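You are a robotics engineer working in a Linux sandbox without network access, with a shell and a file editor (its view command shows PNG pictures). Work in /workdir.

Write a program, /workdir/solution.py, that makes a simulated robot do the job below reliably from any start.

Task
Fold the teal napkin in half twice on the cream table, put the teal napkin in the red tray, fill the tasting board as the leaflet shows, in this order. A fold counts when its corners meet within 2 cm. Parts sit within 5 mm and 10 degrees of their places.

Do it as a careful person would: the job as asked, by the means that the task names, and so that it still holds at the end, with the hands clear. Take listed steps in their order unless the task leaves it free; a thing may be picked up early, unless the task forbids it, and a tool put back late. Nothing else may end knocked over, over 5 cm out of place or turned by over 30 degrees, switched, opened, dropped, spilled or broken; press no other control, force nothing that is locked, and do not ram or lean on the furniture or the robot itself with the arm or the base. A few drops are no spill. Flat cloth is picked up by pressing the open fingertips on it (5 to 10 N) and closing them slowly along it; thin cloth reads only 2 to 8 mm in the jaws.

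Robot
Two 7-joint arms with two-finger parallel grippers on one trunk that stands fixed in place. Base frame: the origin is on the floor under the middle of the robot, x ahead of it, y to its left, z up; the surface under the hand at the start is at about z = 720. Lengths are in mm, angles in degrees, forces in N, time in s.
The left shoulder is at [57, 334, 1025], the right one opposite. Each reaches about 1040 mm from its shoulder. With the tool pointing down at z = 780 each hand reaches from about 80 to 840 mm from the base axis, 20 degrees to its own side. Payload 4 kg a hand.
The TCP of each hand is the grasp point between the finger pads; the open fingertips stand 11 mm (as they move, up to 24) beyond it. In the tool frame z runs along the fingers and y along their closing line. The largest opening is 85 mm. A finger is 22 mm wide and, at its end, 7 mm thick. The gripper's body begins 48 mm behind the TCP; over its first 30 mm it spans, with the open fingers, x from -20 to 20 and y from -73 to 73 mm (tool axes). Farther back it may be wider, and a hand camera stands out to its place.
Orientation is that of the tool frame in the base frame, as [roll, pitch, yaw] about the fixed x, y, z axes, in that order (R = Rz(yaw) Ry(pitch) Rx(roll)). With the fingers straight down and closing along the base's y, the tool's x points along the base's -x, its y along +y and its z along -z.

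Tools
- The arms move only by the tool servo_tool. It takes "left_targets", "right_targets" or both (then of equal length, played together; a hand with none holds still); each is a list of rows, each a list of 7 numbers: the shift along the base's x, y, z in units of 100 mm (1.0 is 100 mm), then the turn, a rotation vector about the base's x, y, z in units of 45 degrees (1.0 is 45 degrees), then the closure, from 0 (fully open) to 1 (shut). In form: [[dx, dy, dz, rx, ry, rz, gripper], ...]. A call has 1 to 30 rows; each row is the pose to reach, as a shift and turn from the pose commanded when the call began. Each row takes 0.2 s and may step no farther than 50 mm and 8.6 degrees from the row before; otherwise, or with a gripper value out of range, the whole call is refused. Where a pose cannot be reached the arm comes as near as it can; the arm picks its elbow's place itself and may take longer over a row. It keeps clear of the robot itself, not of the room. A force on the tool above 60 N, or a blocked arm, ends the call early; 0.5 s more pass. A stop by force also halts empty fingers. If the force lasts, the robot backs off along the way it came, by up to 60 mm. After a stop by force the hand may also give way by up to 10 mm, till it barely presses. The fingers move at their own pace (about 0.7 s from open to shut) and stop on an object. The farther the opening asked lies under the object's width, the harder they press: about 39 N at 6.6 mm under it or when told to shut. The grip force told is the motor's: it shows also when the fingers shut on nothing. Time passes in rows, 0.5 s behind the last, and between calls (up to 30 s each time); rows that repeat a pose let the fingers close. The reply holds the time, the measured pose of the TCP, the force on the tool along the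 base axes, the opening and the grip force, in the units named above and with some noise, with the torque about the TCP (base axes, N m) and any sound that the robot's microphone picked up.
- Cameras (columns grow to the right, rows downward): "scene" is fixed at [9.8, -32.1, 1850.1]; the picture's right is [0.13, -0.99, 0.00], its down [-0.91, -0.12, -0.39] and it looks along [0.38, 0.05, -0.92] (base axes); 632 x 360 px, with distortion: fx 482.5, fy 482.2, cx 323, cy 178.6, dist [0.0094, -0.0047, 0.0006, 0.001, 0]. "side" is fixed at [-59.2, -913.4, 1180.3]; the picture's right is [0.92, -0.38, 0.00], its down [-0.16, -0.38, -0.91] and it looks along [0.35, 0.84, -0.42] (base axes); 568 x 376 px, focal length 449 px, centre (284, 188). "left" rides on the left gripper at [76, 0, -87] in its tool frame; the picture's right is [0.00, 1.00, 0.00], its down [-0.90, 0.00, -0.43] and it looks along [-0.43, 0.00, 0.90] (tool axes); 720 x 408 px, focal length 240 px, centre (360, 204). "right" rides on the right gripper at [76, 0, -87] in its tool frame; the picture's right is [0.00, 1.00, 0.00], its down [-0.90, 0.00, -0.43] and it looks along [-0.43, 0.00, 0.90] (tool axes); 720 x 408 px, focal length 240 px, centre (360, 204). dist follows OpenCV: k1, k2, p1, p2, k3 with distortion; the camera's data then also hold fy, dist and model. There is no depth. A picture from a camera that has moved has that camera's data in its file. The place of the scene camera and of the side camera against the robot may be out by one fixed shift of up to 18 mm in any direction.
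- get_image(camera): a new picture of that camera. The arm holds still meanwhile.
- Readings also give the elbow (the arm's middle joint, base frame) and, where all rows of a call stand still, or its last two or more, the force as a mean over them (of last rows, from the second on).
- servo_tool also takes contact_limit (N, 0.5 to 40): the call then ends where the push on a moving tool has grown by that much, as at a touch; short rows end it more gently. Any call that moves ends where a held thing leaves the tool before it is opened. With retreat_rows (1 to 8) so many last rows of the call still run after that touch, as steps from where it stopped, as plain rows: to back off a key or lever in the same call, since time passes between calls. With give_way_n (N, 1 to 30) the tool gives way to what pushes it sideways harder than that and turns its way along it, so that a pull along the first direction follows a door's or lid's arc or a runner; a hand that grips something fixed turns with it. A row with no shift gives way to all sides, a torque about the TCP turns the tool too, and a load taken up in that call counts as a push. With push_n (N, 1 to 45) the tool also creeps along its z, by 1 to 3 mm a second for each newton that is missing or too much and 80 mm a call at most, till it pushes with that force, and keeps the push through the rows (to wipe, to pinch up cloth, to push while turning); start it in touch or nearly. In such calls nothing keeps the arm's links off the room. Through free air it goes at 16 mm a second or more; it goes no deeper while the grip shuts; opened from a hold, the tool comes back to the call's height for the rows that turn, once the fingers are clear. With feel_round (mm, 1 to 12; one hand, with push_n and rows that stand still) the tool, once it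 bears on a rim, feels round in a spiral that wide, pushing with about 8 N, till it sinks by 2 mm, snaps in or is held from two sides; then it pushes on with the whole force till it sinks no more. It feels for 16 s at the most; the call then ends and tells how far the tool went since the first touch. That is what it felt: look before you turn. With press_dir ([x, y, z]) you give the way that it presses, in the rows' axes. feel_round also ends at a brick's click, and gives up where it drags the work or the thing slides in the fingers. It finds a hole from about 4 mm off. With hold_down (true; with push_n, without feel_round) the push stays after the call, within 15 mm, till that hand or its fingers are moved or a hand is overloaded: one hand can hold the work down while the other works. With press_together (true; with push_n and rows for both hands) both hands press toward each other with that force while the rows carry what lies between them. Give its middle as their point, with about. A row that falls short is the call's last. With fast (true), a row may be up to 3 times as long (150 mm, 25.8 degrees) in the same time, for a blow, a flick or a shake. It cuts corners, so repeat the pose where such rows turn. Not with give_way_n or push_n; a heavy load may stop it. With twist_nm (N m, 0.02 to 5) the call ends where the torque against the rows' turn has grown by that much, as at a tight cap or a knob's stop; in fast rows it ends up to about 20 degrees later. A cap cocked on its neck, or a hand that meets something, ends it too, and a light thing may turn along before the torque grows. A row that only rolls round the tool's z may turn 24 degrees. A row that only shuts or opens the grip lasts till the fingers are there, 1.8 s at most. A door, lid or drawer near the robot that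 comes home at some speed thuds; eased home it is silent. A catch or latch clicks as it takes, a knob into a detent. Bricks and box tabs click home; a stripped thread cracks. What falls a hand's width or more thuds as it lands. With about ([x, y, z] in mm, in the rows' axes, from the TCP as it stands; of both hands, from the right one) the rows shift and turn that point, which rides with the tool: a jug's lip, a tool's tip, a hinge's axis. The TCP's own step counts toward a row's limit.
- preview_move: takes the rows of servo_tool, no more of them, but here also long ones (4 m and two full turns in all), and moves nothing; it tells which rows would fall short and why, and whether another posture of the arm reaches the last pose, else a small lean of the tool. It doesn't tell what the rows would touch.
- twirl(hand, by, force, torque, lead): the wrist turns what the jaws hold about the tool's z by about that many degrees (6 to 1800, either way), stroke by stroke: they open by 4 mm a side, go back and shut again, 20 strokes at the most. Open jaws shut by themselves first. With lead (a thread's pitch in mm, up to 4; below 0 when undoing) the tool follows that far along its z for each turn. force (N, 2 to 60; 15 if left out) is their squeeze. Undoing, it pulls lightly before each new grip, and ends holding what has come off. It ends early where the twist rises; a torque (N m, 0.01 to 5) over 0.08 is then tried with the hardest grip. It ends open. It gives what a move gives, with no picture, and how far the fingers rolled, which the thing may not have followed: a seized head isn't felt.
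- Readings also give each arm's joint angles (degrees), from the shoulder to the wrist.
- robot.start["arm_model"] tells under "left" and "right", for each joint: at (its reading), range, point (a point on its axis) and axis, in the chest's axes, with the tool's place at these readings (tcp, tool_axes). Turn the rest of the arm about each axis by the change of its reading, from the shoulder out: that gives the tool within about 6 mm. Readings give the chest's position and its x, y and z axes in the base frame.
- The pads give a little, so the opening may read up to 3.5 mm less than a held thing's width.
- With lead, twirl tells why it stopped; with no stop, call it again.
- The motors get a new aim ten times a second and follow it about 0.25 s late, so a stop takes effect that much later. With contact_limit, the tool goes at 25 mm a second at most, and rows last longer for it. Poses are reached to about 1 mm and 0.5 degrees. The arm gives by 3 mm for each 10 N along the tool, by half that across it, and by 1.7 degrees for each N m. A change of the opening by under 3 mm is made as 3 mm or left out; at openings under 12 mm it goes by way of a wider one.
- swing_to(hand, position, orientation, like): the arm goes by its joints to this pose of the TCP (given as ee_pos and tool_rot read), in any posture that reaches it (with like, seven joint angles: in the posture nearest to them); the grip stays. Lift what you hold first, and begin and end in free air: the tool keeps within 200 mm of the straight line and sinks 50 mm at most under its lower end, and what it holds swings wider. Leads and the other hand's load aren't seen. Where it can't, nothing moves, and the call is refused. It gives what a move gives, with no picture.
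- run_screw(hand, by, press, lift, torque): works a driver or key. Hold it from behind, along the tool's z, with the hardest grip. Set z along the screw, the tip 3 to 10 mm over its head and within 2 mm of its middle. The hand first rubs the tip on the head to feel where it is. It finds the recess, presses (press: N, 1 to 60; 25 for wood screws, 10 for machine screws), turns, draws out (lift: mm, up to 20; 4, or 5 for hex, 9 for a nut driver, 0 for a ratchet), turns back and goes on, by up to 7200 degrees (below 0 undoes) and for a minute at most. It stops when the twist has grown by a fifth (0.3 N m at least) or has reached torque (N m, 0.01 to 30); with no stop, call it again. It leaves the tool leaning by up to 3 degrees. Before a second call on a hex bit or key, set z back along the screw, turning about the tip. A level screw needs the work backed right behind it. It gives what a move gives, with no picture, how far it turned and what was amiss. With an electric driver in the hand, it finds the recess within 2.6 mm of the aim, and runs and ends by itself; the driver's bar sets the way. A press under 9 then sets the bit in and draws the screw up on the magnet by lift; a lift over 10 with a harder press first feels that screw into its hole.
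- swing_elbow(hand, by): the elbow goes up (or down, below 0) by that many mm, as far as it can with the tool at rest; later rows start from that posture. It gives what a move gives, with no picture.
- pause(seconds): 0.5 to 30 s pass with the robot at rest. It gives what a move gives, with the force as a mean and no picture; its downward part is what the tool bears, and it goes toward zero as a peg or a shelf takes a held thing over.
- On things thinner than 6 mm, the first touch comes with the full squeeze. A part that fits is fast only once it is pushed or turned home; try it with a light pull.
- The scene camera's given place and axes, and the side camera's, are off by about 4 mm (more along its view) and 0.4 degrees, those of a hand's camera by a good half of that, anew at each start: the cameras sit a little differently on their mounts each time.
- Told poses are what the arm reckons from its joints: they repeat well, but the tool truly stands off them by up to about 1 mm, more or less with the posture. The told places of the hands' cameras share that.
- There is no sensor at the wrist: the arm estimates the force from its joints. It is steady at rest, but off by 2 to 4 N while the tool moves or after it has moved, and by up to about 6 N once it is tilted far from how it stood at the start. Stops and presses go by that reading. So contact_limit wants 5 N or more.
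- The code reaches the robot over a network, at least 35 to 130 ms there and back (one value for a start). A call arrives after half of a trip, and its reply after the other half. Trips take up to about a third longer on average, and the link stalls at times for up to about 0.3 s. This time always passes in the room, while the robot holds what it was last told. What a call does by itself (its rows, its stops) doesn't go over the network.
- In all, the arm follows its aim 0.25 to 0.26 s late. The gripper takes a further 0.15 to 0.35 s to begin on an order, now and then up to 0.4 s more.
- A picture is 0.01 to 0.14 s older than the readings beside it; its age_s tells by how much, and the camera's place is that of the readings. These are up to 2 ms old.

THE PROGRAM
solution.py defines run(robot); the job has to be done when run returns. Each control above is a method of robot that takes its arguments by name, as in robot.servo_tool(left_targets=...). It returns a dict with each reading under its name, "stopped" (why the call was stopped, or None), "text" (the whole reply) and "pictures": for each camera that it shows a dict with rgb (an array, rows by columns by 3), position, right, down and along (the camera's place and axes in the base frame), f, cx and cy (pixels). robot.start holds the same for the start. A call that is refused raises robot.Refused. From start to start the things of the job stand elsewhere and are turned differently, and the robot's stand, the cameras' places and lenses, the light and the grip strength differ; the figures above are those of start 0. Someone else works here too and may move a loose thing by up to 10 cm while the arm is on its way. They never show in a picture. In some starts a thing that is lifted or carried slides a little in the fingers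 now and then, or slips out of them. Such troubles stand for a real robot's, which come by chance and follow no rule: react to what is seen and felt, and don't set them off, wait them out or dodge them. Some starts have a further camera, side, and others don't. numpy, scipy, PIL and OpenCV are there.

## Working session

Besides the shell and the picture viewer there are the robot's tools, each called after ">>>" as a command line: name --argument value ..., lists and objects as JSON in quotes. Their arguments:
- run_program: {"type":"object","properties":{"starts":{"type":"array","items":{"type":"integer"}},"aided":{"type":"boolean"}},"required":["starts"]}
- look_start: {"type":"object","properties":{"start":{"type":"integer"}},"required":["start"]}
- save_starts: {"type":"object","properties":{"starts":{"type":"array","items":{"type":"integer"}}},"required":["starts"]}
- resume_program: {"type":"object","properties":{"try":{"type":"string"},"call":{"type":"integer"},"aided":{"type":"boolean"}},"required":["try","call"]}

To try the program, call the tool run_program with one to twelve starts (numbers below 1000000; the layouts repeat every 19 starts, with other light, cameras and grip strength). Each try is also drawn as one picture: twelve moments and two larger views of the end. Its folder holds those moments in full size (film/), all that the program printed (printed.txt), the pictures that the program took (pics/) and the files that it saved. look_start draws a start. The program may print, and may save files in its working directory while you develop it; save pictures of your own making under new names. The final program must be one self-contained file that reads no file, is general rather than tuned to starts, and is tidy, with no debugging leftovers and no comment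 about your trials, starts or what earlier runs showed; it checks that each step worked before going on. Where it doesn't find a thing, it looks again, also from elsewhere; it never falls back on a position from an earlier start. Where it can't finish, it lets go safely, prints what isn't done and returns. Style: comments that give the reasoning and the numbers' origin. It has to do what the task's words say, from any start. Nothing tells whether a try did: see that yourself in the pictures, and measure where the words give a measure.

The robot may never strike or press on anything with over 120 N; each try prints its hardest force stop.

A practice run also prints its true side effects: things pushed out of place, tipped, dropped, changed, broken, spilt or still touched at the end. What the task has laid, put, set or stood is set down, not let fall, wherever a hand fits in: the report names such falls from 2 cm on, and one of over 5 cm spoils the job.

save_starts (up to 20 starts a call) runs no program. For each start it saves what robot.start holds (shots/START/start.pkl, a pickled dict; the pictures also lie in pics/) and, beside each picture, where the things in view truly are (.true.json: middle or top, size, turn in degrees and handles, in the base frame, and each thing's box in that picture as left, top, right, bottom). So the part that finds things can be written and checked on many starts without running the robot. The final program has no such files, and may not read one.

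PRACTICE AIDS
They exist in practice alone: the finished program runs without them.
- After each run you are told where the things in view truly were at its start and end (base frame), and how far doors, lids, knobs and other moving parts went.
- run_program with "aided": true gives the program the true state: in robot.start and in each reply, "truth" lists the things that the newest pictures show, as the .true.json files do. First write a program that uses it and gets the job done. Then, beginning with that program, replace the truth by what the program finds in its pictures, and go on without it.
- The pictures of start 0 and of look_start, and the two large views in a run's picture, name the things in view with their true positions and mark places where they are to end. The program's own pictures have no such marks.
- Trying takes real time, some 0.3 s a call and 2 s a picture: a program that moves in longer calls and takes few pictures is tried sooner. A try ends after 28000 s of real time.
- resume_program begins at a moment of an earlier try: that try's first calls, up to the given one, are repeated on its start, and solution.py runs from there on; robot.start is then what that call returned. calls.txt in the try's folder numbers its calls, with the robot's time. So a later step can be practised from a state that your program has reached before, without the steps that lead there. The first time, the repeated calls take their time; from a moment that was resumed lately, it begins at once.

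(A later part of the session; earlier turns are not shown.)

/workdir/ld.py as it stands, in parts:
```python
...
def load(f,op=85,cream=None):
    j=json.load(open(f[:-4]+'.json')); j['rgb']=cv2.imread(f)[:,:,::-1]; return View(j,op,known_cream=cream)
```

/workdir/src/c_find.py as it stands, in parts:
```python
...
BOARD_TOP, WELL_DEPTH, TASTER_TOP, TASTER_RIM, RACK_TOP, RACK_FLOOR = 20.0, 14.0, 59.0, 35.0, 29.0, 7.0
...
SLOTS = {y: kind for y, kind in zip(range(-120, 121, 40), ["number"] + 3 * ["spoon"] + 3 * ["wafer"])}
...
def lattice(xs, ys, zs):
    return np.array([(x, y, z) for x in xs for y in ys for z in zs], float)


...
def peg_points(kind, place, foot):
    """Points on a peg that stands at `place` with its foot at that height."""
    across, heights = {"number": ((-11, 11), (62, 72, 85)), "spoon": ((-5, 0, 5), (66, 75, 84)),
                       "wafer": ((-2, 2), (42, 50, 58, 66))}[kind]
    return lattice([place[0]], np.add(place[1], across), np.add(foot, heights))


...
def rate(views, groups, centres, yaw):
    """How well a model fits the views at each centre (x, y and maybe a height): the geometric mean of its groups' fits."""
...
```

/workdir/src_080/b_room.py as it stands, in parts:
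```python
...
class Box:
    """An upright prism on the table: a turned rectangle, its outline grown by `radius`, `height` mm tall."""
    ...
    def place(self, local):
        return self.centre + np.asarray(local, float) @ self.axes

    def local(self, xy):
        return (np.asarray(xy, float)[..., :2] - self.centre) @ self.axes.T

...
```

```bash
cd /workdir; for s in 3886 3895; do echo == $s; cut -c1-200 runs/082_start$s/log.txt | grep -v "found\|^spot"; done; for s in 3890 3893; do echo == $s; grep "gripped\|lowered\|STRAY\|DROP" runs/082_start$s/log.txt | tail -n +7| cut -c1-150; done
```

```text
== 3886
lens right [ 0.4 -0.6 -0.2] 2 0.0
lens left [-2.1  0.5 -3.1] 8 0.1
DONE finding the things and making room for the job 41.1 13:27
DONE clearing the table 41.1 13:27
GIVEUP folding the napkin: skipped
GIVEUP putting the napkin in the tray: it is not folded
DONE putting the tray back 41.1 13:27
STEP number in hole 1 48.7
STEP vanilla taster 48.7
52.1 #25 AIM vanilla taster [-0.9  0. ]
   56.8 gripped foot [617.1 369.9 720. ] true [618 369 720] tilt 0 yaw -86.0 w 48.3 18.1 F [-1. -0. -0.]
  board there 0.52
   62.4 above foot [472.3 362.3 746.6] to mouth [ 0.3 -0.4  6.6] true [473 362 747] tilt 0 yaw -86.0 w 48.3 17.9 F [-0. -1.  1.]
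   65.4 lowered foot [472.2 363.3 726. ] to mouth [  0.2   0.6 -14. ] true [473 363 726] tilt 0 yaw -86.0 w 48.3 17.1 F [-0.  0. -0.]
   68.7 released true [473 363 726] tilt 0 yaw -86.0 w 62.1 0.1 F [-1. -0. -2.]
  top [-0.3  0.5 45. ]
STEP strawberry taster 68.7
71.4 #39 AIM strawberry taster [-1.6  0.1]
   76.2 gripped foot [492.4  73.1 720. ] true [493  73 720] tilt 0 yaw -112.0 w 48.1 17.7 F [-0. -0.  1.]
  board there 0.73
   82.5 above foot [470.9 283.1 746.3] to mouth [-0.7  0.4  6.3] true [471 282 746] tilt 1 yaw -118.0 w 48.1 17.3 F [-1. -0. -2.]
   85.4 lowered foot [471.9 282.8 725.8] to mouth [  0.3   0.1 -14.2] true [472 282 726] tilt 0 yaw -118.0 w 48.1 17.6 F [ 1. -1.  1.]
   88.6 released true [472 282 726] tilt 0 yaw -118.0 w 62.1 0.1 F [ 0.  0. -1.]
  top [-0.7  0.3 45. ]
STEP chocolate taster 88.6
90.9 #53 AIM chocolate taster [-0.8  0.8]
   95.6 gripped foot [572.   85.6 720. ] true [573  85 720] tilt 0 yaw 101.0 w 48.3 18.0 F [-1.  0. -1.]
  board there 0.70
   101.4 above foot [471.7 202.1 746.1] to mouth [ 0.5 -0.6  6.1] true [472 202 746] tilt 0 yaw 99.0 w 48.3 17.6 F [-1. -0. -0.]
   104.2 lowered foot [471.6 203.  726. ] to mouth [  0.4   0.3 -14. ] true [472 203 726] tilt 0 yaw 99.0 w 48.3 17.9 F [-2.  1.  1.]
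   107.7 released true [472 203 726] tilt 0 yaw 99.0 w 62.1 0.0 F [-0. -0. -2.]
  top [-0.7  0.1 45. ]
STEP wafer in vanilla 107.7
110.2 #67 AIM wafer [-0.   1.4]
STOP servo_tool stopped in row 4 (left hand): the held thing left the tool; the commanded pose is now the measured one
SETBACK stopped in row 4 (left hand): the held thing left the tool; the commanded pose is now the measured one
   116.8 LOST true [666 219 727] tilt 0 yaw -85.0 w 8.5 4.8 F [-0. -0. -0.]
142.6 #88 AIM wafer [0.8 0.6]
STOP servo_tool stopped in row 4 (left hand): the held thing left the tool; the commanded pose is now the measured one
SETBACK stopped in row 4 (left hand): the held thing left the tool; the commanded pose is now the measured one
   148.8 LOST true [667 220 727] tilt 0 yaw -84.0 w 9.7 0.6 F [-1. -1. -0.]
174.9 #109 AIM wafer [0.2 0. ]
STOP servo_tool stopped in row 4 (left hand): the held thing left the tool; the commanded pose is now the measured one
SETBACK stopped in row 4 (left hand): the held thing left the tool; the commanded pose is now the measured one
   181.5 LOST true [667 219 727] tilt 0 yaw -83.0 w 8.1 18.8 F [-1. -1.  1.]
209.0 #130 AIM wafer [0.4 1.5]
   215.2 gripped foot [666.9 220.5 727. ] true [667 219 727] tilt 0 yaw -83.0 w 8.5 1.9 F [-1.  0.  1.]
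   219.2 foot [ 0.1 -2. ] w 7.2 foot [579.4 315.2 820.5] true [580 314 820] tilt 1 yaw -87.0 w 8.5 2.1 F [-0. -0.  0.]
  hole [0.1 0.1 0. ] 0.45
   224.5 above foot [472.4 363.3 790.7] to mouth [-0.1  0.7  5.7] true [472 364 791] tilt 0 yaw -87.0 w 8.5 1.7 F [-0. -0. -0.]
   227.3 lowered foot [472.2 362.8 765.6] to mouth [ -0.3   0.2 -19.4] true [472 363 765] tilt 2 yaw -87.0 w 8.5 2.0 F [ 0. -1.  0.]
   230.5 released true [472 363 762] tilt 0 yaw -85.0 w 24.4 0.0 F [-0. -1. -0.]
  stands 1.01
STEP wafer in strawberry 230.5
232.6 #147 AIM wafer [1.1 1. ]
   237.4 gripped foot [664.1 260.  727. ] true [664 260 727] tilt 0 yaw -85.0 w 8.1 8.9 F [ 0. -2. -1.]
STOP servo_tool stopped in row 1 (left hand): the held thing left the tool; the commanded pose is now the measured one
SETBACK stopped in row 1 (left hand): the held thing left the tool; the commanded pose is now the measured one
   239.9 recover true [664 259 727] tilt 0 yaw -84.0 w 12.4 1.6 F [ 0. -0. -1.]
259.7 STRAY none 290
268.3 #173 STRAY wafer 440 fit 2.53 [664. 259. 768.] tilt 3 head -154 across 148 err [-0.4 -0.3  5.8] true tilt 0 yaw -84.0
277.5 #179 STRAY wafer 470 fit 2.71 [664. 260. 767.] tilt 4 head -139 across 150 err [-0.   1.5  4.9] true tilt 0 yaw -84.0
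287.0 #185 STRAY wafer 500 fit 2.86 [664. 262. 768.] tilt 5 head -150 across 94 err [-0.3  3.3  6. ] true tilt 0 yaw -84.0
296.6 #191 STRAY wafer 530 fit 2.96 [662. 281. 782.] tilt 82 head 93 across -177 err [  2.  -17.7  19.9] true tilt 0 yaw -86.0
GIVEUP wafer in strawberry: the dropped wafer is not to be seen
STEP wafer in chocolate 296.6
303.6 #193 AIM wafer [1.6 0.9]
   309.8 gripped foot [661.4 299.9 727. ] true [661 299 727] tilt 0 yaw -85.0 w 7.6 11.1 F [-0. -1.  0.]
   314.1 foot [ 0.  -1.2] w 6.6 foot [579.  154.5 819. ] true [579 153 819] tilt 0 yaw -89.0 w 7.6 12.2 F [ 0. -1.  0.]
  hole [-0.1  0.1  0. ] 0.48
   319.6 above foot [471.8 202.2 791.2] to mouth [ 0.2 -0.4  6.2] true [472 202 791] tilt 0 yaw -75.0 w 7.6 12.1 F [-1. -0. -0.]
   322.4 lowered foot [471.3 202.9 764.9] to mouth [ -0.3   0.3 -20.1] true [471 203 765] tilt 0 yaw -76.0 w 7.6 12.3 F [-1. -1. -0.]
   325.6 released true [471 203 762] tilt 0 yaw -79.0 w 23.7 0.0 F [ 0. -1. -1.]
  stands 1.01
STEP spoon in hole 2 325.6
LIMIT 18:45
== 3895
lens right [-0.4  3.4  1. ] 2 0.0
lens left [-0.1  0.4 -5.6] 5 0.1
DONE finding the things and making room for the job 50.4 13:33
DONE clearing the table 50.4 13:33
GIVEUP folding the napkin: skipped
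GIVEUP putting the napkin in the tray: it is not folded
DONE putting the tray back 50.4 13:33
STEP number in hole 1 57.7
STEP vanilla taster 57.7
60.9 #25 AIM vanilla taster [-1.4  0.8]
   65.3 gripped foot [426.5 225.3 720. ] true [428 225 720] tilt 0 yaw 161.0 w 48.4 18.4 F [ 2. -0.  4.]
STOP servo_tool stopped in row 15 (left hand): the held thing left the tool; the commanded pose is now the measured one
SETBACK stopped in row 15 (left hand): the held thing left the tool; the commanded pose is now the measured one
   70.7 recover true [314 317 719] tilt 53 yaw -122.0 w 45.6 1.3 F [1. 0. 4.]
SETBACK the vanilla taster's top is not to be seen
   96.2 LOST true [314 317 719] tilt 53 yaw -122.0 w 70.4 0.0 F [2. 2. 2.]
105.2 #51 TIPPED vanilla r 0.64 [311. 318. 763.] tilt 52 az 153 err [ 0.1 -0.4 -0.4] true tilt 53
TEXT 112.2 ['left hand out of reach, approached as far as the arm can: row 8 (row 8: joint 4 at its end (1 is at the shoulder); short by 39.0 mm and 0.0 degrees)[[43.0, 312.0, 1445.0], [67.0, -339.0, 
TEXT 115.3 ['left hand out of reach, approached as far as the arm can: row 2 (row 2: joint 4 at its end (1 is at the shoulder); short by 38.0 mm and 0.0 degrees)[[46.0, 311.0, 1445.0], [67.0, -339.0, 
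SETBACK the arm fell short of its aim
   115.3 LOST true [314 317 719] tilt 53 yaw -122.0 w 68.4 0.1 F [1. 2. 2.]
132.0 #65 TIPPED vanilla r 0.73 [311. 319. 763.] tilt 52 az 156 err [0.8 0.1 0. ] true tilt 53
TEXT 137.7 ['left hand out of reach, approached as far as the arm can: row 8 (row 8: joint 4 at its end (1 is at the shoulder); short by 6.0 mm and 0.0 degrees)[[25.0, 320.0, 1444.0], [67.0, -339.0, 1
TEXT 140.2 ['left hand out of reach, approached as far as the arm can: row 1 (row 1: joint 4 at its end (1 is at the shoulder); short by 4.0 mm and 0.0 degrees)[[29.0, 313.0, 1444.0], [67.0, -339.0, 1
SETBACK the arm fell short of its aim
GIVEUP vanilla taster: the arm fell short of its aim
STEP strawberry taster 140.2
143.7 #71 AIM strawberry taster [-1.2  1.2]
   148.2 gripped foot [458.7  82.9 720. ] true [460  82 720] tilt 0 yaw -44.0 w 48.4 18.1 F [1. 3. 3.]
  board there 0.77
   154.2 above foot [323.1 233.5 746. ] to mouth [0.2 0.1 6. ] true [324 233 746] tilt 0 yaw -42.0 w 48.4 18.3 F [2. 1. 4.]
   157.2 lowered foot [321.9 233.4 725.8] to mouth [ -1.    0.  -14.2] true [323 233 726] tilt 0 yaw -43.0 w 48.4 17.8 F [2. 1. 4.]
   160.3 released true [323 233 726] tilt 0 yaw -43.0 w 62.0 0.0 F [-1.  0.  2.]
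  top [-1.7  0.3 45. ]
STEP chocolate taster 160.3
162.5 #85 AIM chocolate taster [-2.2  0.2]
   167.2 gripped foot [463.8 392.9 720. ] true [465 393 720] tilt 0 yaw 99.0 w 48.8 18.1 F [-1.  1.  3.]
  board there 0.64
   173.9 above foot [322.5 153.2 745.2] to mouth [-0.  -0.2  5.2] true [324 154 745] tilt 0 yaw 126.0 w 48.8 18.2 F [2. 2. 1.]
   176.4 lowered foot [323.  153.4 726.2] to mouth [  0.5   0.1 -13.8] true [324 154 726] tilt 0 yaw 127.0 w 48.8 18.0 F [1. 0. 4.]
   179.6 released true [324 154 726] tilt 0 yaw 127.0 w 62.0 0.1 F [0. 1. 3.]
  top [-0.3  0.5 45. ]
STEP wafer in vanilla 179.6
GIVEUP wafer in vanilla: its taster is not in the board
STEP wafer in strawberry 179.6
184.5 #99 AIM wafer [-1.2  1.2]
   189.2 gripped foot [549.2 278.2 727. ] true [549 277 727] tilt 0 yaw -95.0 w 7.6 12.2 F [ 2. -0.  3.]
   193.3 foot [-0.4 -0.8] w 6.3 foot [430.  186.3 819.2] true [430 185 819] tilt 0 yaw -91.0 w 7.6 12.7 F [0. 1. 3.]
  hole [0.5 1.9 0. ] 0.44
   198.6 above foot [323.4 235.4 790.6] to mouth [-0.   0.2  5.6] true [323 235 791] tilt 0 yaw -91.0 w 7.6 12.1 F [2. 0. 3.]
   201.4 lowered foot [323.6 235.3 765.1] to mouth [  0.2   0.  -19.9] true [324 235 765] tilt 0 yaw -91.0 w 7.6 12.2 F [2. 1. 5.]
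   204.6 released true [324 235 762] tilt 0 yaw -92.0 w 24.4 0.0 F [3. 1. 2.]
  stands 1.01
STEP wafer in chocolate 204.6
206.9 #115 AIM wafer [-0.7  2.1]
   211.6 gripped foot [551.7 318.2 727. ] true [552 317 727] tilt 0 yaw -95.0 w 7.6 10.2 F [1. 1. 3.]
   216.2 foot [-0.3  0. ] w 6.3 foot [429.5 104.1 819.4] true [430 103 820] tilt 0 yaw -96.0 w 7.6 11.1 F [2. 2. 3.]
  hole [0.9 2.1 0. ] 0.49
   221.3 above foot [324.3 155.6 791.3] to mouth [0.9 0.2 6.3] true [324 155 792] tilt 0 yaw -96.0 w 7.6 10.3 F [-1.  0.  2.]
   224.1 lowered foot [322.9 155.4 764.5] to mouth [ -0.5  -0.  -20.5] true [323 154 765] tilt 0 yaw -96.0 w 7.6 10.5 F [1. 2. 2.]
   227.3 released true [323 155 762] tilt 0 yaw -100.0 w 23.6 0.0 F [2. 2. 3.]
  stands 1.01
STEP spoon in hole 2 227.3
LIMIT 16:37
== 3890
   121.7 gripped foot [547.9 271.7 727. ] true [548 272 727] tilt 0 yaw -92.0 w 9.2 2.2 F [-0.  1. -0.]
   133.5 lowered foot [321.8 311.  765.4] to mouth [ -0.7  -0.5 -19.6] true [322 311 765] tilt 0 yaw -89.0 w 9.2 2.5 F [ 0. -0.  1.]
   143.7 gripped foot [549.6 311.6 727. ] true [550 312 727] tilt 0 yaw -92.0 w 8.8 4.4 F [-2.  1.  1.]
   156.0 lowered foot [322.  231.5 764.7] to mouth [  0.1  -0.2 -20.3] true [323 232 765] tilt 1 yaw -99.0 w 8.8 4.1 F [ 1.  1. -0.]
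   166.2 gripped foot [550.7 351.1 727. ] true [551 352 727] tilt 0 yaw -92.0 w 7.2 13.2 F [-0.  1.  0.]
   179.2 lowered foot [321.8 151.4 764.6] to mouth [ -0.4  -0.2 -20.4] true [322 152 765] tilt 0 yaw -89.0 w 7.2 12.9 F [-1.  0.  1.]
== 3893
   113.8 gripped foot [695.  222.7 727. ] true [695 223 727] tilt 2 yaw -86.0 w 8.5 8.2 F [-1.  0.  2.]
DROP wafer 0.1 [570. 220. 830.]
142.2 #93 STRAY wafer 290 fit 0.23 [611. 114. 727.] tilt 91 head 42 across 132 err [0.6 0.5 2. ] true tilt 90 yaw 132.0
150.1 #99 STRAY wafer 290 fit 0.63 [610. 113. 725.] tilt 90 head 42 across 132 err [0.3 0.2 0.4] true tilt 90 yaw 132.0
   168.0 gripped foot [636.6 136.3 725. ] true [611 113 719] tilt 90 yaw 133.0 w 8.1 9.6 F [ 1. -1.  4.]
   184.2 lowered foot [695.7 222.3 732.4] to mouth [  0.2   0.5 -16.6] true [696 222 732] tilt 0 yaw -140.0 w 8.1 9.6 F [-1.  0.  1.]
   194.2 gripped foot [695.7 221.6 727. ] true [696 223 728] tilt 1 yaw -139.0 w 8.5 8.3 F [-1. -1. -1.]
   205.7 lowered foot [471.4 261.7 765.6] to mouth [ -0.8  -0.3 -19.4] true [471 262 766] tilt 1 yaw -105.0 w 8.1 7.9 F [-2. -1. -1.]
   216.4 gripped foot [691.7 262.6 727. ] true [692 262 727] tilt 0 yaw -86.0 w 6.9 14.3 F [-3. -1. -1.]
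   228.4 lowered foot [471.6 181.9 764.4] to mouth [ -0.2  -0.3 -20.6] true [472 183 764] tilt 0 yaw -90.0 w 6.9 14.1 F [-2. -1. -1.]
   241.6 gripped foot [689.1 301.5 727. ] true [689 301 727] tilt 1 yaw -86.0 w 8.1 2.0 F [-1. -2.  2.]
   254.1 lowered foot [471.7 101.2 764.7] to mouth [ -0.3  -0.9 -20.3] true [471 101 765] tilt 0 yaw -90.0 w 8.1 1.8 F [-2.  1. -0.]
```

View /workdir/runs/082_start3895/film.png

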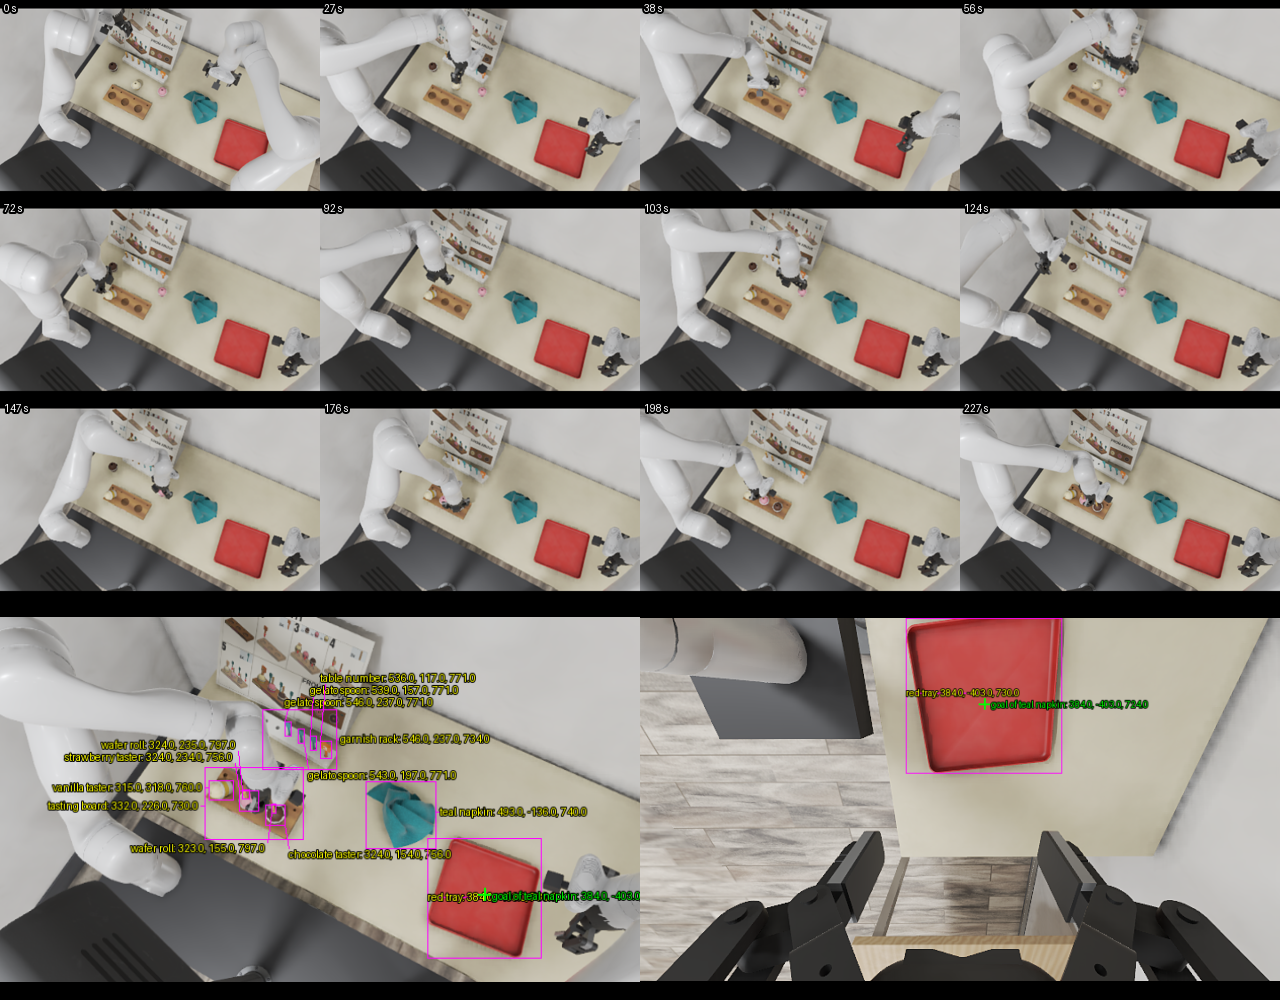

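```bash
cd /workdir && grep -n "def extension" -B1 -A32 src/a_motion.py; sed -n 143,176p src/b_room.py; sed -n 206,222p src/b_room.py; grep -n "def call" -A14 src/a_motion.py; grep -n "def confirm" -A14 src/c_find.py; grep -n "^def rate" -A16 src/c_find.py; cat ld.py; sed -n 42,50p src/c_find.py; ls runs/082_start3886/pics | tr '\n' ' '
```

```text
144-
145:    def extension(self, hand, pose):
146-        """The vector from the shoulder to the wrist joint."""
147-        return pose.p - self.WRIST_BACK * pose.axes[:, 2] - self.SHOULDER[hand]
148-
149-    def overreach(self, hand, pose):
150-        """The vector by which the wrist would have to lie beyond its range."""
151-        arm = self.extension(hand, pose)
152-        return unit(arm) * (norm(arm) - np.clip(norm(arm), *self.WRIST_RANGE))
153-
154-    def wrist_bend(self, hand, pose):
155-        """The angle between the forearm and the tool when the elbow is up."""
156-        arm = self.extension(hand, pose)
157-        way, length = unit(arm), np.clip(norm(arm), *self.WRIST_RANGE)
158-        along = (length ** 2 + self.FOREARM ** 2 - self.UPPER_ARM ** 2) / (2 * length * self.FOREARM)
159-        forearm = along * way + np.sqrt(1 - along ** 2) * unit(way * way[2] - UP)
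160-        return float(np.degrees(np.arccos(forearm @ pose.axes[:, 2])))
161-
162-    def reaches(self, hand, pose):
163-        return not self.overreach(hand, pose).any() and self.wrist_bend(hand, pose) < 110   # that joint ends at 117
164-
165-    def middle_yaw(self, hand, place):
166-        """The yaw at which the last joint is in the middle of its range: the camera then faces the shoulder."""
167-        return bearing(place[:2] - self.SHOULDER[hand][:2]) + (180.0 if hand == "left" else -180.0)
168-
169-    def unwrap_yaw(self, hand):
170-        joint = self.reply[hand + "_joint angles"][6]
171-        middle = self.middle_yaw(hand, np.array(self.reply[hand + "_ee_pos"]))
172-        self.yaw[hand] = middle - joint if hand == "left" else middle + joint
173-
174-    def allowed_yaw(self, hand, place, yaw, period=360.0, near=None):
175-        """Of the yaws that equal `yaw` up to `period`, the one nearest to `near` that the last joint has room for."""
176-        middle = self.middle_yaw(hand, place)
177-        near = self.yaw[hand] if near is None else near
    def in_reach(self, hand, pose):
        """The pose, leaning about its fingertips if the arm could not reach it otherwise."""
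        if self.arms.reaches(hand, pose):
            return pose
        return self.fingertips_at(hand, pose.p + TIP * pose.axes[:, 2], pose.yaw, pose.opening)

    def camera_over(self, hand, xy, height, yaw):
        """A pose whose camera is `height` above the table and has xy in the middle of what the fingers leave free."""
        # The camera is 76 mm to the side of the TCP and 87 mm above it; that middle is 9 degrees off the tool's axis.
        return self.leaning(hand, at(xy + (76 - 0.15 * height) * heading(yaw), TABLE), height - 87, yaw, FULL_OPEN)

    def gap(self, hand, pose, without=()):
        """A pose's clearance from the room and, less a margin, from the other hand."""
        return min(self.room.hand_gap(pose, without), hands_gap(pose, self.arms.pose(OTHER[hand])) - 20)

    def route(self, hand, goal, without=()):
        """The way up, across and down to `goal`, high enough for the hand and for its load."""
        now, (below, load_radius) = self.arms.pose(hand), self.loads.get(hand, (0.0, 0.0))
        if hand in self.loads:
            goal = goal.but(opening=now.opening)
        start, end = now.but(p=at(now.p, 0), opening=goal.opening), goal.but(p=at(goal.p, 0))
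        way = [start.towards(end, t) for t in np.linspace(0, 1, 25)]
        centres, radii = map(np.concatenate, zip(*map(hand_balls, way)))
        centres = np.concatenate([centres, [pose.p - below * UP for pose in way]])
        radii = np.concatenate([radii, np.full(len(way), load_radius)])
        height = max(now.p[2], goal.p[2])
        while height < 1080 and np.min(self.room.gap(centres + height * UP, without) - radii) < 15:
            height += 10
        start, end = (pose.shifted(height * UP) for pose in (start, end))
        if hand not in self.loads:
            start, end = (pose if self.arms.wrist_bend(hand, pose) < 105 else pose.but(lean=(0, 0)) for pose in (start, end))
        return [pose.shifted(-self.arms.overreach(hand, pose)) for pose in (start, end)] + [goal]

    def travel(self, hand, goal, without=()):
    def lift(self, hand):
        """Takes a hand straight up, out of whatever it was at; unless it has a load, it opens a little first."""
        now = self.arms.pose(hand)
        if hand not in self.loads:
            now.opening = min(max(self.arms.width(hand) + 15, now.opening), FULL_OPEN)
            self.arms.move({hand: now}, rest=2)
        if now.p[2] < TABLE + 180:
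            self.arms.move({hand: now.shifted(70 * UP)}, step=20)

    def straighten(self, hand):
        """Brings an arm that is in free air to its usual posture, with the elbow up."""
        side = 1 if hand == "left" else -1
        self.arms.call("swing_to", hand=hand, position=[340, side * 400 - 70, 1050], orientation=[180, 0, -90 * side],
                       like=[0, 20, -10, 90, 5, 70, 80])
        self.arms.unwrap_yaw(hand)
        self.stuck.discard(hand)

181:    def call(self, tool, **arguments):
182-        try:
183-            self.reply = getattr(self.robot, tool)(**arguments)
184-        except self.robot.Refused as why:
185-            raise Setback(f"the robot refused a move: {why}") from None
186-        return self.reply
187-
188-    def picture(self, hand):
189-        view = View(self.robot.get_image(camera=hand)["pictures"][hand], self.width(hand), self.lens[hand], self.cream.get(hand))
190-        if hand not in self.cream:
191-            self.cream[hand] = view.cream
192-        return view
193-
194-    def play(self, rows, **options):
195-        """Plays one pose per row for each hand in `rows`; returns why it was stopped, or None."""
274:    def confirm(self, name, view):
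275-        """Finds a thing more exactly in a close view, which also shows whether someone has moved it."""
276-        box = self.room.things[name]
277-        if not self.spot(name, [view], box.centre, 8, min(self.TURN.get(name, 0), 2)):
278-            raise Setback(f"the {name} was not where it had been")
279-        return self.room.things[name]
280-
281-    def views_round(self, place, height):
282-        """Three views of a place from different sides, which together tell heights."""
283-        return [self.job.view("left", place + height * np.array(aside), height, 180) for aside in ((0.15, 0.45), (0.15, -0.45), (-0.12, 0))]
284-
285-    def stray(self, kind, place, placed):
286-        """Finds a peg that was dropped near a place; `placed` lists the kinds and boxes of those that are in the board."""
287-        room, height = self.room, 290
288-        alike = [box.grown(6) for other, box in room.rack_pegs() + placed if (other == "spoon") == (kind == "spoon")]
80:def rate(views, groups, centres, yaw):
81-    """How well a model fits the views at each centre (x, y and maybe a height): the geometric mean of its groups' fits."""
82-    if len(centres) > 20000:   # OpenCV samples fewer than 2^15 rows at a time
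83-        return np.concatenate([rate(views, groups, part, yaw) for part in np.array_split(centres, 2)])
84-    rating = np.ones(len(centres))
85-    for shade, points in groups:
86-        turned = np.column_stack([Box((0, 0), yaw, (0, 0), 0).place(points[:, :2]), TABLE + points[:, 2]])
87-        places = np.column_stack([centres, np.zeros(len(centres))])[:, None, :3] + turned
88-        fit, seen = sum(view.sample(places, np.dstack([view.shade(shade), view.shows(shade)])).sum(1) for view in views).T
89-        rating *= fit / np.maximum(seen, 0.4 * len(points)) + 0.01   # a group that is mostly hidden proves little
90-    return rating ** (1 / len(groups))
91-
92-
93-def match(views, room, name, centre, reach, yaw=0.0, turn=0.0):
94-    """The best placing of a thing within `reach` (along x and y) of a centre and `turn` of a yaw, and its rating."""
95-    groups, (size, height, radius) = model(name, room.slots if np.max(reach) > 20 else {}), SHAPES[name]
96-    step, reach = (12.0 if name in ("board", "tray") else 4.0), np.ones(2) * reach
import sys; sys.path.insert(0,'/workdir')
import json,numpy as np,cv2
src=''.join(open(f).read() for f in sorted(__import__('glob').glob('/workdir/src/*.py')))
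class D:
    def __getattr__(s,k): return lambda *a,**k:None
g={'dbg':D()}; exec(src,g); globals().update(g)
def load(f,op=85,cream=None):
    j=json.load(open(f[:-4]+'.json')); j['rgb']=cv2.imread(f)[:,:,::-1]; return View(j,op,known_cream=cream)
def peg_points(kind, place, foot):
    """Points on a peg that stands at `place` with its foot at that height."""
    across, heights = {"number": ((-11, 11), (62, 72, 85)), "spoon": ((-5, 0, 5), (66, 75, 84)),
                       "wafer": ((-2, 2), (42, 50, 58, 66))}[kind]
    return lattice([place[0]], np.add(place[1], across), np.add(foot, heights))


def model(name, slots=()):
    size, slot_marks = SHAPES[name][0], rings([(0, y) for y in SLOTS], [1.5], RACK_TOP, 3)
000_left.json 000_left.png 000_right.json 000_right.png 000_scene.json 000_scene.png 000_side.json 000_side.png 004_left.json 004_left.png 005_right.json 005_right.png 007_left.json 007_left.png 008_right.json 008_right.png 011_right.json 011_right.png 015_right.json 015_right.png 017_left.json 017_left.png 021_left.json 021_left.png 023_left.json 023_left.png 026_left.json 026_left.png 032_left.json 032_left.png 039_left.json 039_left.png 046_left.json 046_left.png 049_left.json 049_left.png 056_left.json 056_left.png 064_left.json 064_left.png 066_left.json 066_left.png 073_left.json 073_left.png 081_left.json 081_left.png 083_left.json 083_left.png 089_scene.json 089_scene.png 096_left.json 096_left.png 099_left.json 099_left.png 101_left.json 101_left.png 103_left.json 103_left.png 106_left.json 106_left.png 108_left.json 108_left.png 114_scene.json 114_scene.png 121_left.json 121_left.png 123_left.json 123_left.png 125_left.json 125_left.png 128_left.json 128_left.png 130_left.json 130_left.png 132_left.json 132_left.png 138_scene.json 138_scene.png 145_left.json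 145_left.png 147_left.json 147_left.png 149_left.json 149_left.png 151_left.json 151_left.png 154_left.json 154_left.png 156_left.json 156_left.png 164_left.json 164_left.png 166_left.json 166_left.png 173_left.json 173_left.png 175_left.json 175_left.png 186_left.json 186_left.png 188_left.json 188_left.png 190_left.json 190_left.png 193_left.json 193_left.png 195_left.json 195_left.png 197_left.json 197_left.png 199_left.json 199_left.png 201_left.json 201_left.png 203_left.json 203_left.png 206_left.json 206_left.png 208_left.json 208_left.png 210_left.json 210_left.png 212_left.json 212_left.png 214_left.json 214_left.png 217_left.json 217_left.png 219_left.json 219_left.png 221_left.json 221_left.png 223_left.json 223_left.png 226_left.json 226_left.png 233_left.json 233_left.png 235_left.json 235_left.png 242_left.json 242_left.png 
```

```bash
cd /workdir && grep -n "WRIST_RANGE\|WRIST_BACK\|SHOULDER =" src/a_motion.py | head -4; cat > sl.py <<'EOF'
from ld import *
import glob
RK={3890:((546,232),-2),3886:((669,179),5),3893:((698,182),4),3895:((547,237),-5)}
for run in ('082','080'):
  for s,(c,yaw) in RK.items():
    rack=Box(c,yaw,(1,1),0)
    for f in sorted(glob.glob(f'runs/{run}_start{s}/pics/*_left.png'),key=lambda f:int(f.split('/')[-1].split('_')[0])):
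        j=json.load(open(f[:-4]+'.json')); p=np.array(j['position']); l=rack.local(p[:2])
        if abs(l[0])<110 and abs(l[1])<220 and 975<p[2]<1025 and '/000_' not in f:
            v=load(f,28)
            r=[rate([v],[(k,peg_points(k,(0,0),RACK_FLOOR))],rack.place((0,y))+lattice(range(-6,7,2),range(-6,7,3),[0])[:,:2],yaw).max() for y,k in SLOTS.items()]
            print(run,s,f[-12:-9],l.round(),round(p[2]),np.round(r,2))
EOF
python3 sl.py; sed -n 50,60p runs/082_start3895/calls.txt; grep TEXT runs/082_start3895/log.txt | cut -c150-300
```

```text
118:    SHOULDER = {"left": np.array([57.0, 334.0, 1025.0]), "right": np.array([57.0, -334.0, 1025.0])}
119:    UPPER_ARM, FOREARM, WRIST_BACK = 421.0, 314.0, 310.0   # from the arm model; the last runs from the wrist joint to the TCP
120:    WRIST_RANGE = (280.0, 715.0)   # shoulder to wrist joint: 260 mm folded up and 734 mm stretched, less margins
147:        return pose.p - self.WRIST_BACK * pose.axes[:, 2] - self.SHOULDER[hand]
082 3890 083 [  1. -36.] 990 [0.01 1.01 0.98 0.95 1.01 1.01 1.01]
082 3890 102 [1. 4.] 990 [0.01 0.01 0.98 0.99 0.01 1.01 1.01]
082 3890 121 [ 2. 43.] 989 [0.01 0.01 0.01 0.98 0.01 0.01 1.01]
082 3886 083 [ -4. -36.] 989 [0.01 1.01 1.01 1.01 1.01 1.01 1.01]
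082 3886 108 [ -0. -37.] 990 [0.01 1.01 1.01 1.01 1.01 1.01 1.01]
082 3886 132 [ -0. -37.] 991 [0.01 1.01 1.01 1.01 1.01 1.01 1.01]
082 3886 156 [  0. -37.] 989 [0.01 1.01 1.01 0.98 1.01 1.01 1.01]
082 3886 175 [1. 5.] 989 [0.01 0.01 1.01 1.01 0.01 1.01 1.01]
082 3886 226 [ 1. 45.] 990 [0.01 0.01 0.01 1.01 0.01 1.01 1.01]
082 3893 083 [  2. -38.] 990 [0.01 1.01 1.01 1.01 1.01 1.01 1.01]
082 3893 109 [-29. 171.] 1010 [0.43 1.01 1.01 1.01 0.01 1.01 1.01]
082 3893 111 [-48. -91.] 1010 [1.01 1.01 1.01 1.01 0.01 1.01 1.01]
082 3893 116 [ 5. 62.] 1010 [1.01 1.01 1.01 1.01 0.01 1.01 1.01]
082 3893 118 [ -15. -199.] 1010 [1.01 0.98 1.01 1.01 0.5  1.   1.01]
082 3893 121 [-83. -63.] 1011 [0.01 0.01 0.01 0.01 0.01 0.01 0.32]
082 3893 159 [-0.  5.] 990 [0.01 0.01 1.01 1.01 0.01 1.01 1.01]
082 3893 177 [ 0. 45.] 988 [0.01 0.01 0.01 1.01 0.01 0.01 1.01]
082 3895 061 [-62. 117.] 990 [0.84 1.01 1.01 1.01 1.01 1.01 0.7 ]
082 3895 064 [ -41. -126.] 989 [1.01 0.76 1.   0.86 1.01 1.01 0.63]
082 3895 122 [ -2. -32.] 990 [0.01 1.01 1.01 1.   1.01 1.01 1.01]
082 3895 140 [-3.  5.] 989 [0.01 0.01 1.01 0.96 0.01 1.01 1.01]
080 3890 260 [   3. -195.] 1007 [1.01 0.94 0.97 0.68 0.67 1.01 1.01]
080 3890 320 [  1. -41.] 989 [0.01 1.01 1.01 0.99 1.01 1.01 1.01]
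080 3890 337 [-0.  3.] 990 [0.01 0.01 1.01 1.01 0.01 1.01 1.01]
080 3890 357 [0. 5.] 990 [0.01 0.01 1.01 1.01 0.01 1.01 1.01]
080 3890 377 [0. 3.] 990 [0.01 0.01 1.01 1.01 0.01 1.01 1.01]
080 3890 396 [-0.  5.] 990 [0.01 0.01 1.01 1.01 0.01 1.01 1.01]
080 3890 406 [-0.  5.] 990 [0.01 0.01 1.01 1.01 0.01 1.01 1.01]
080 3890 425 [-2.  4.] 990 [0.01 0.01 1.01 1.01 0.01 1.01 1.01]
080 3890 444 [  -0. -155.] 1007 [0.01 0.97 0.97 0.9  0.01 0.57 1.01]
080 3890 461 [  -0. -117.] 1007 [0.01 0.01 1.   1.   0.01 0.46 1.01]
080 3890 477 [  0. -76.] 1008 [0.01 0.01 0.01 1.01 0.01 0.26 1.01]
080 3886 548 [  -5. -196.] 1008 [1.01 0.97 0.9  0.5  0.68 1.01 1.01]
080 3886 597 [-13.  32.] 990 [0.01 1.01 0.92 0.96 1.01 1.01 1.01]
080 3886 599 [ -33. -211.] 989 [0.01 0.99 1.01 0.94 1.01 0.69 0.01]
080 3886 601 [-96. -82.] 990 [0.01 0.01 0.01 0.01 0.01 0.01 0.01]
080 3886 628 [  1. -37.] 988 [0.01 1.01 1.01 1.01 1.01 1.01 1.01]
080 3886 644 [-1.  5.] 989 [0.01 0.01 1.01 1.01 0.01 1.01 1.01]
080 3886 661 [-1. 44.] 989 [0.01 0.01 0.01 1.01 0.01 0.01 1.01]
080 3886 677 [  -2. -156.] 1006 [0.01 0.97 0.94 0.72 0.01 0.01 0.01]
080 3886 693 [  -0. -117.] 1007 [0.01 0.01 1.01 0.8  0.01 0.01 0.01]
080 3886 710 [  1. -76.] 1008 [0.01 0.01 0.01 0.95 0.01 0.01 0.01]
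080 3893 295 [  -6. -194.] 1010 [1.01 1.01 1.01 1.   0.98 1.01 1.01]
080 3893 355 [  2. -36.] 990 [0.01 1.01 1.01 1.01 1.01 1.01 1.01]
080 3893 372 [0. 3.] 989 [0.01 0.01 1.01 1.01 0.01 1.01 1.01]
080 3893 389 [ 1. 44.] 989 [0.01 0.01 0.01 1.01 0.01 0.01 1.01]
080 3893 405 [  -3. -153.] 1009 [0.01 1.01 1.01 1.01 0.01 0.01 0.01]
080 3893 426 [88. 49.] 1009 [0.01 1.01 1.01 1.01 0.01 0.01 0.01]
080 3893 428 [  31. -189.] 1018 [0.01 0.87 1.   0.99 0.01 0.01 0.01]
080 3893 430 [  0. -75.] 1010 [0.01 0.97 1.01 1.01 0.01 0.01 0.01]
080 3893 448 [   2. -118.] 1007 [0.01 0.01 1.01 1.01 0.01 0.01 0.01]
080 3893 464 [ -2. -76.] 1007 [0.01 0.01 0.01 1.01 0.01 0.01 0.01]
080 3895 282 [  -2. -192.] 1008 [1.01 0.87 0.89 0.86 0.7  1.01 1.01]
080 3895 342 [ -2. -39.] 990 [0.01 1.   0.93 0.93 1.01 1.01 1.01]
080 3895 359 [-1.  5.] 990 [0.01 0.01 1.01 0.89 0.01 1.01 1.01]
080 3895 375 [-2. 46.] 990 [0.01 0.01 0.01 1.01 0.01 0.01 1.01]
080 3895 392 [  -2. -154.] 1008 [0.01 1.   0.88 0.86 0.01 0.01 0.01]
080 3895 409 [  -2. -116.] 1007 [0.01 0.01 0.98 0.92 0.01 0.01 0.01]
080 3895 425 [ -4. -75.] 1008 [0.01 0.01 0.01 0.8  0.01 0.01 0.01]
50 105.2 s servo_tool
51 105.3 s get_image
52 112.2 s servo_tool
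53 113.1 s swing_elbow
54 114.0 s swing_elbow
55 115.3 s servo_tool
56 115.4 s get_image
57 117.0 s servo_tool
58 120.6 s servo_tool
59 123.6 s swing_to
60 127.8 s servo_tool
0.0 degrees)[[43.0, 312.0, 1445.0], [67.0, -339.0, 1445.0]]']
0.0 degrees)[[46.0, 311.0, 1445.0], [67.0, -339.0, 1445.0]]']
.0 degrees)[[25.0, 320.0, 1444.0], [67.0, -339.0, 1445.0]]']
.0 degrees)[[29.0, 313.0, 1444.0], [67.0, -339.0, 1445.0]]']
```

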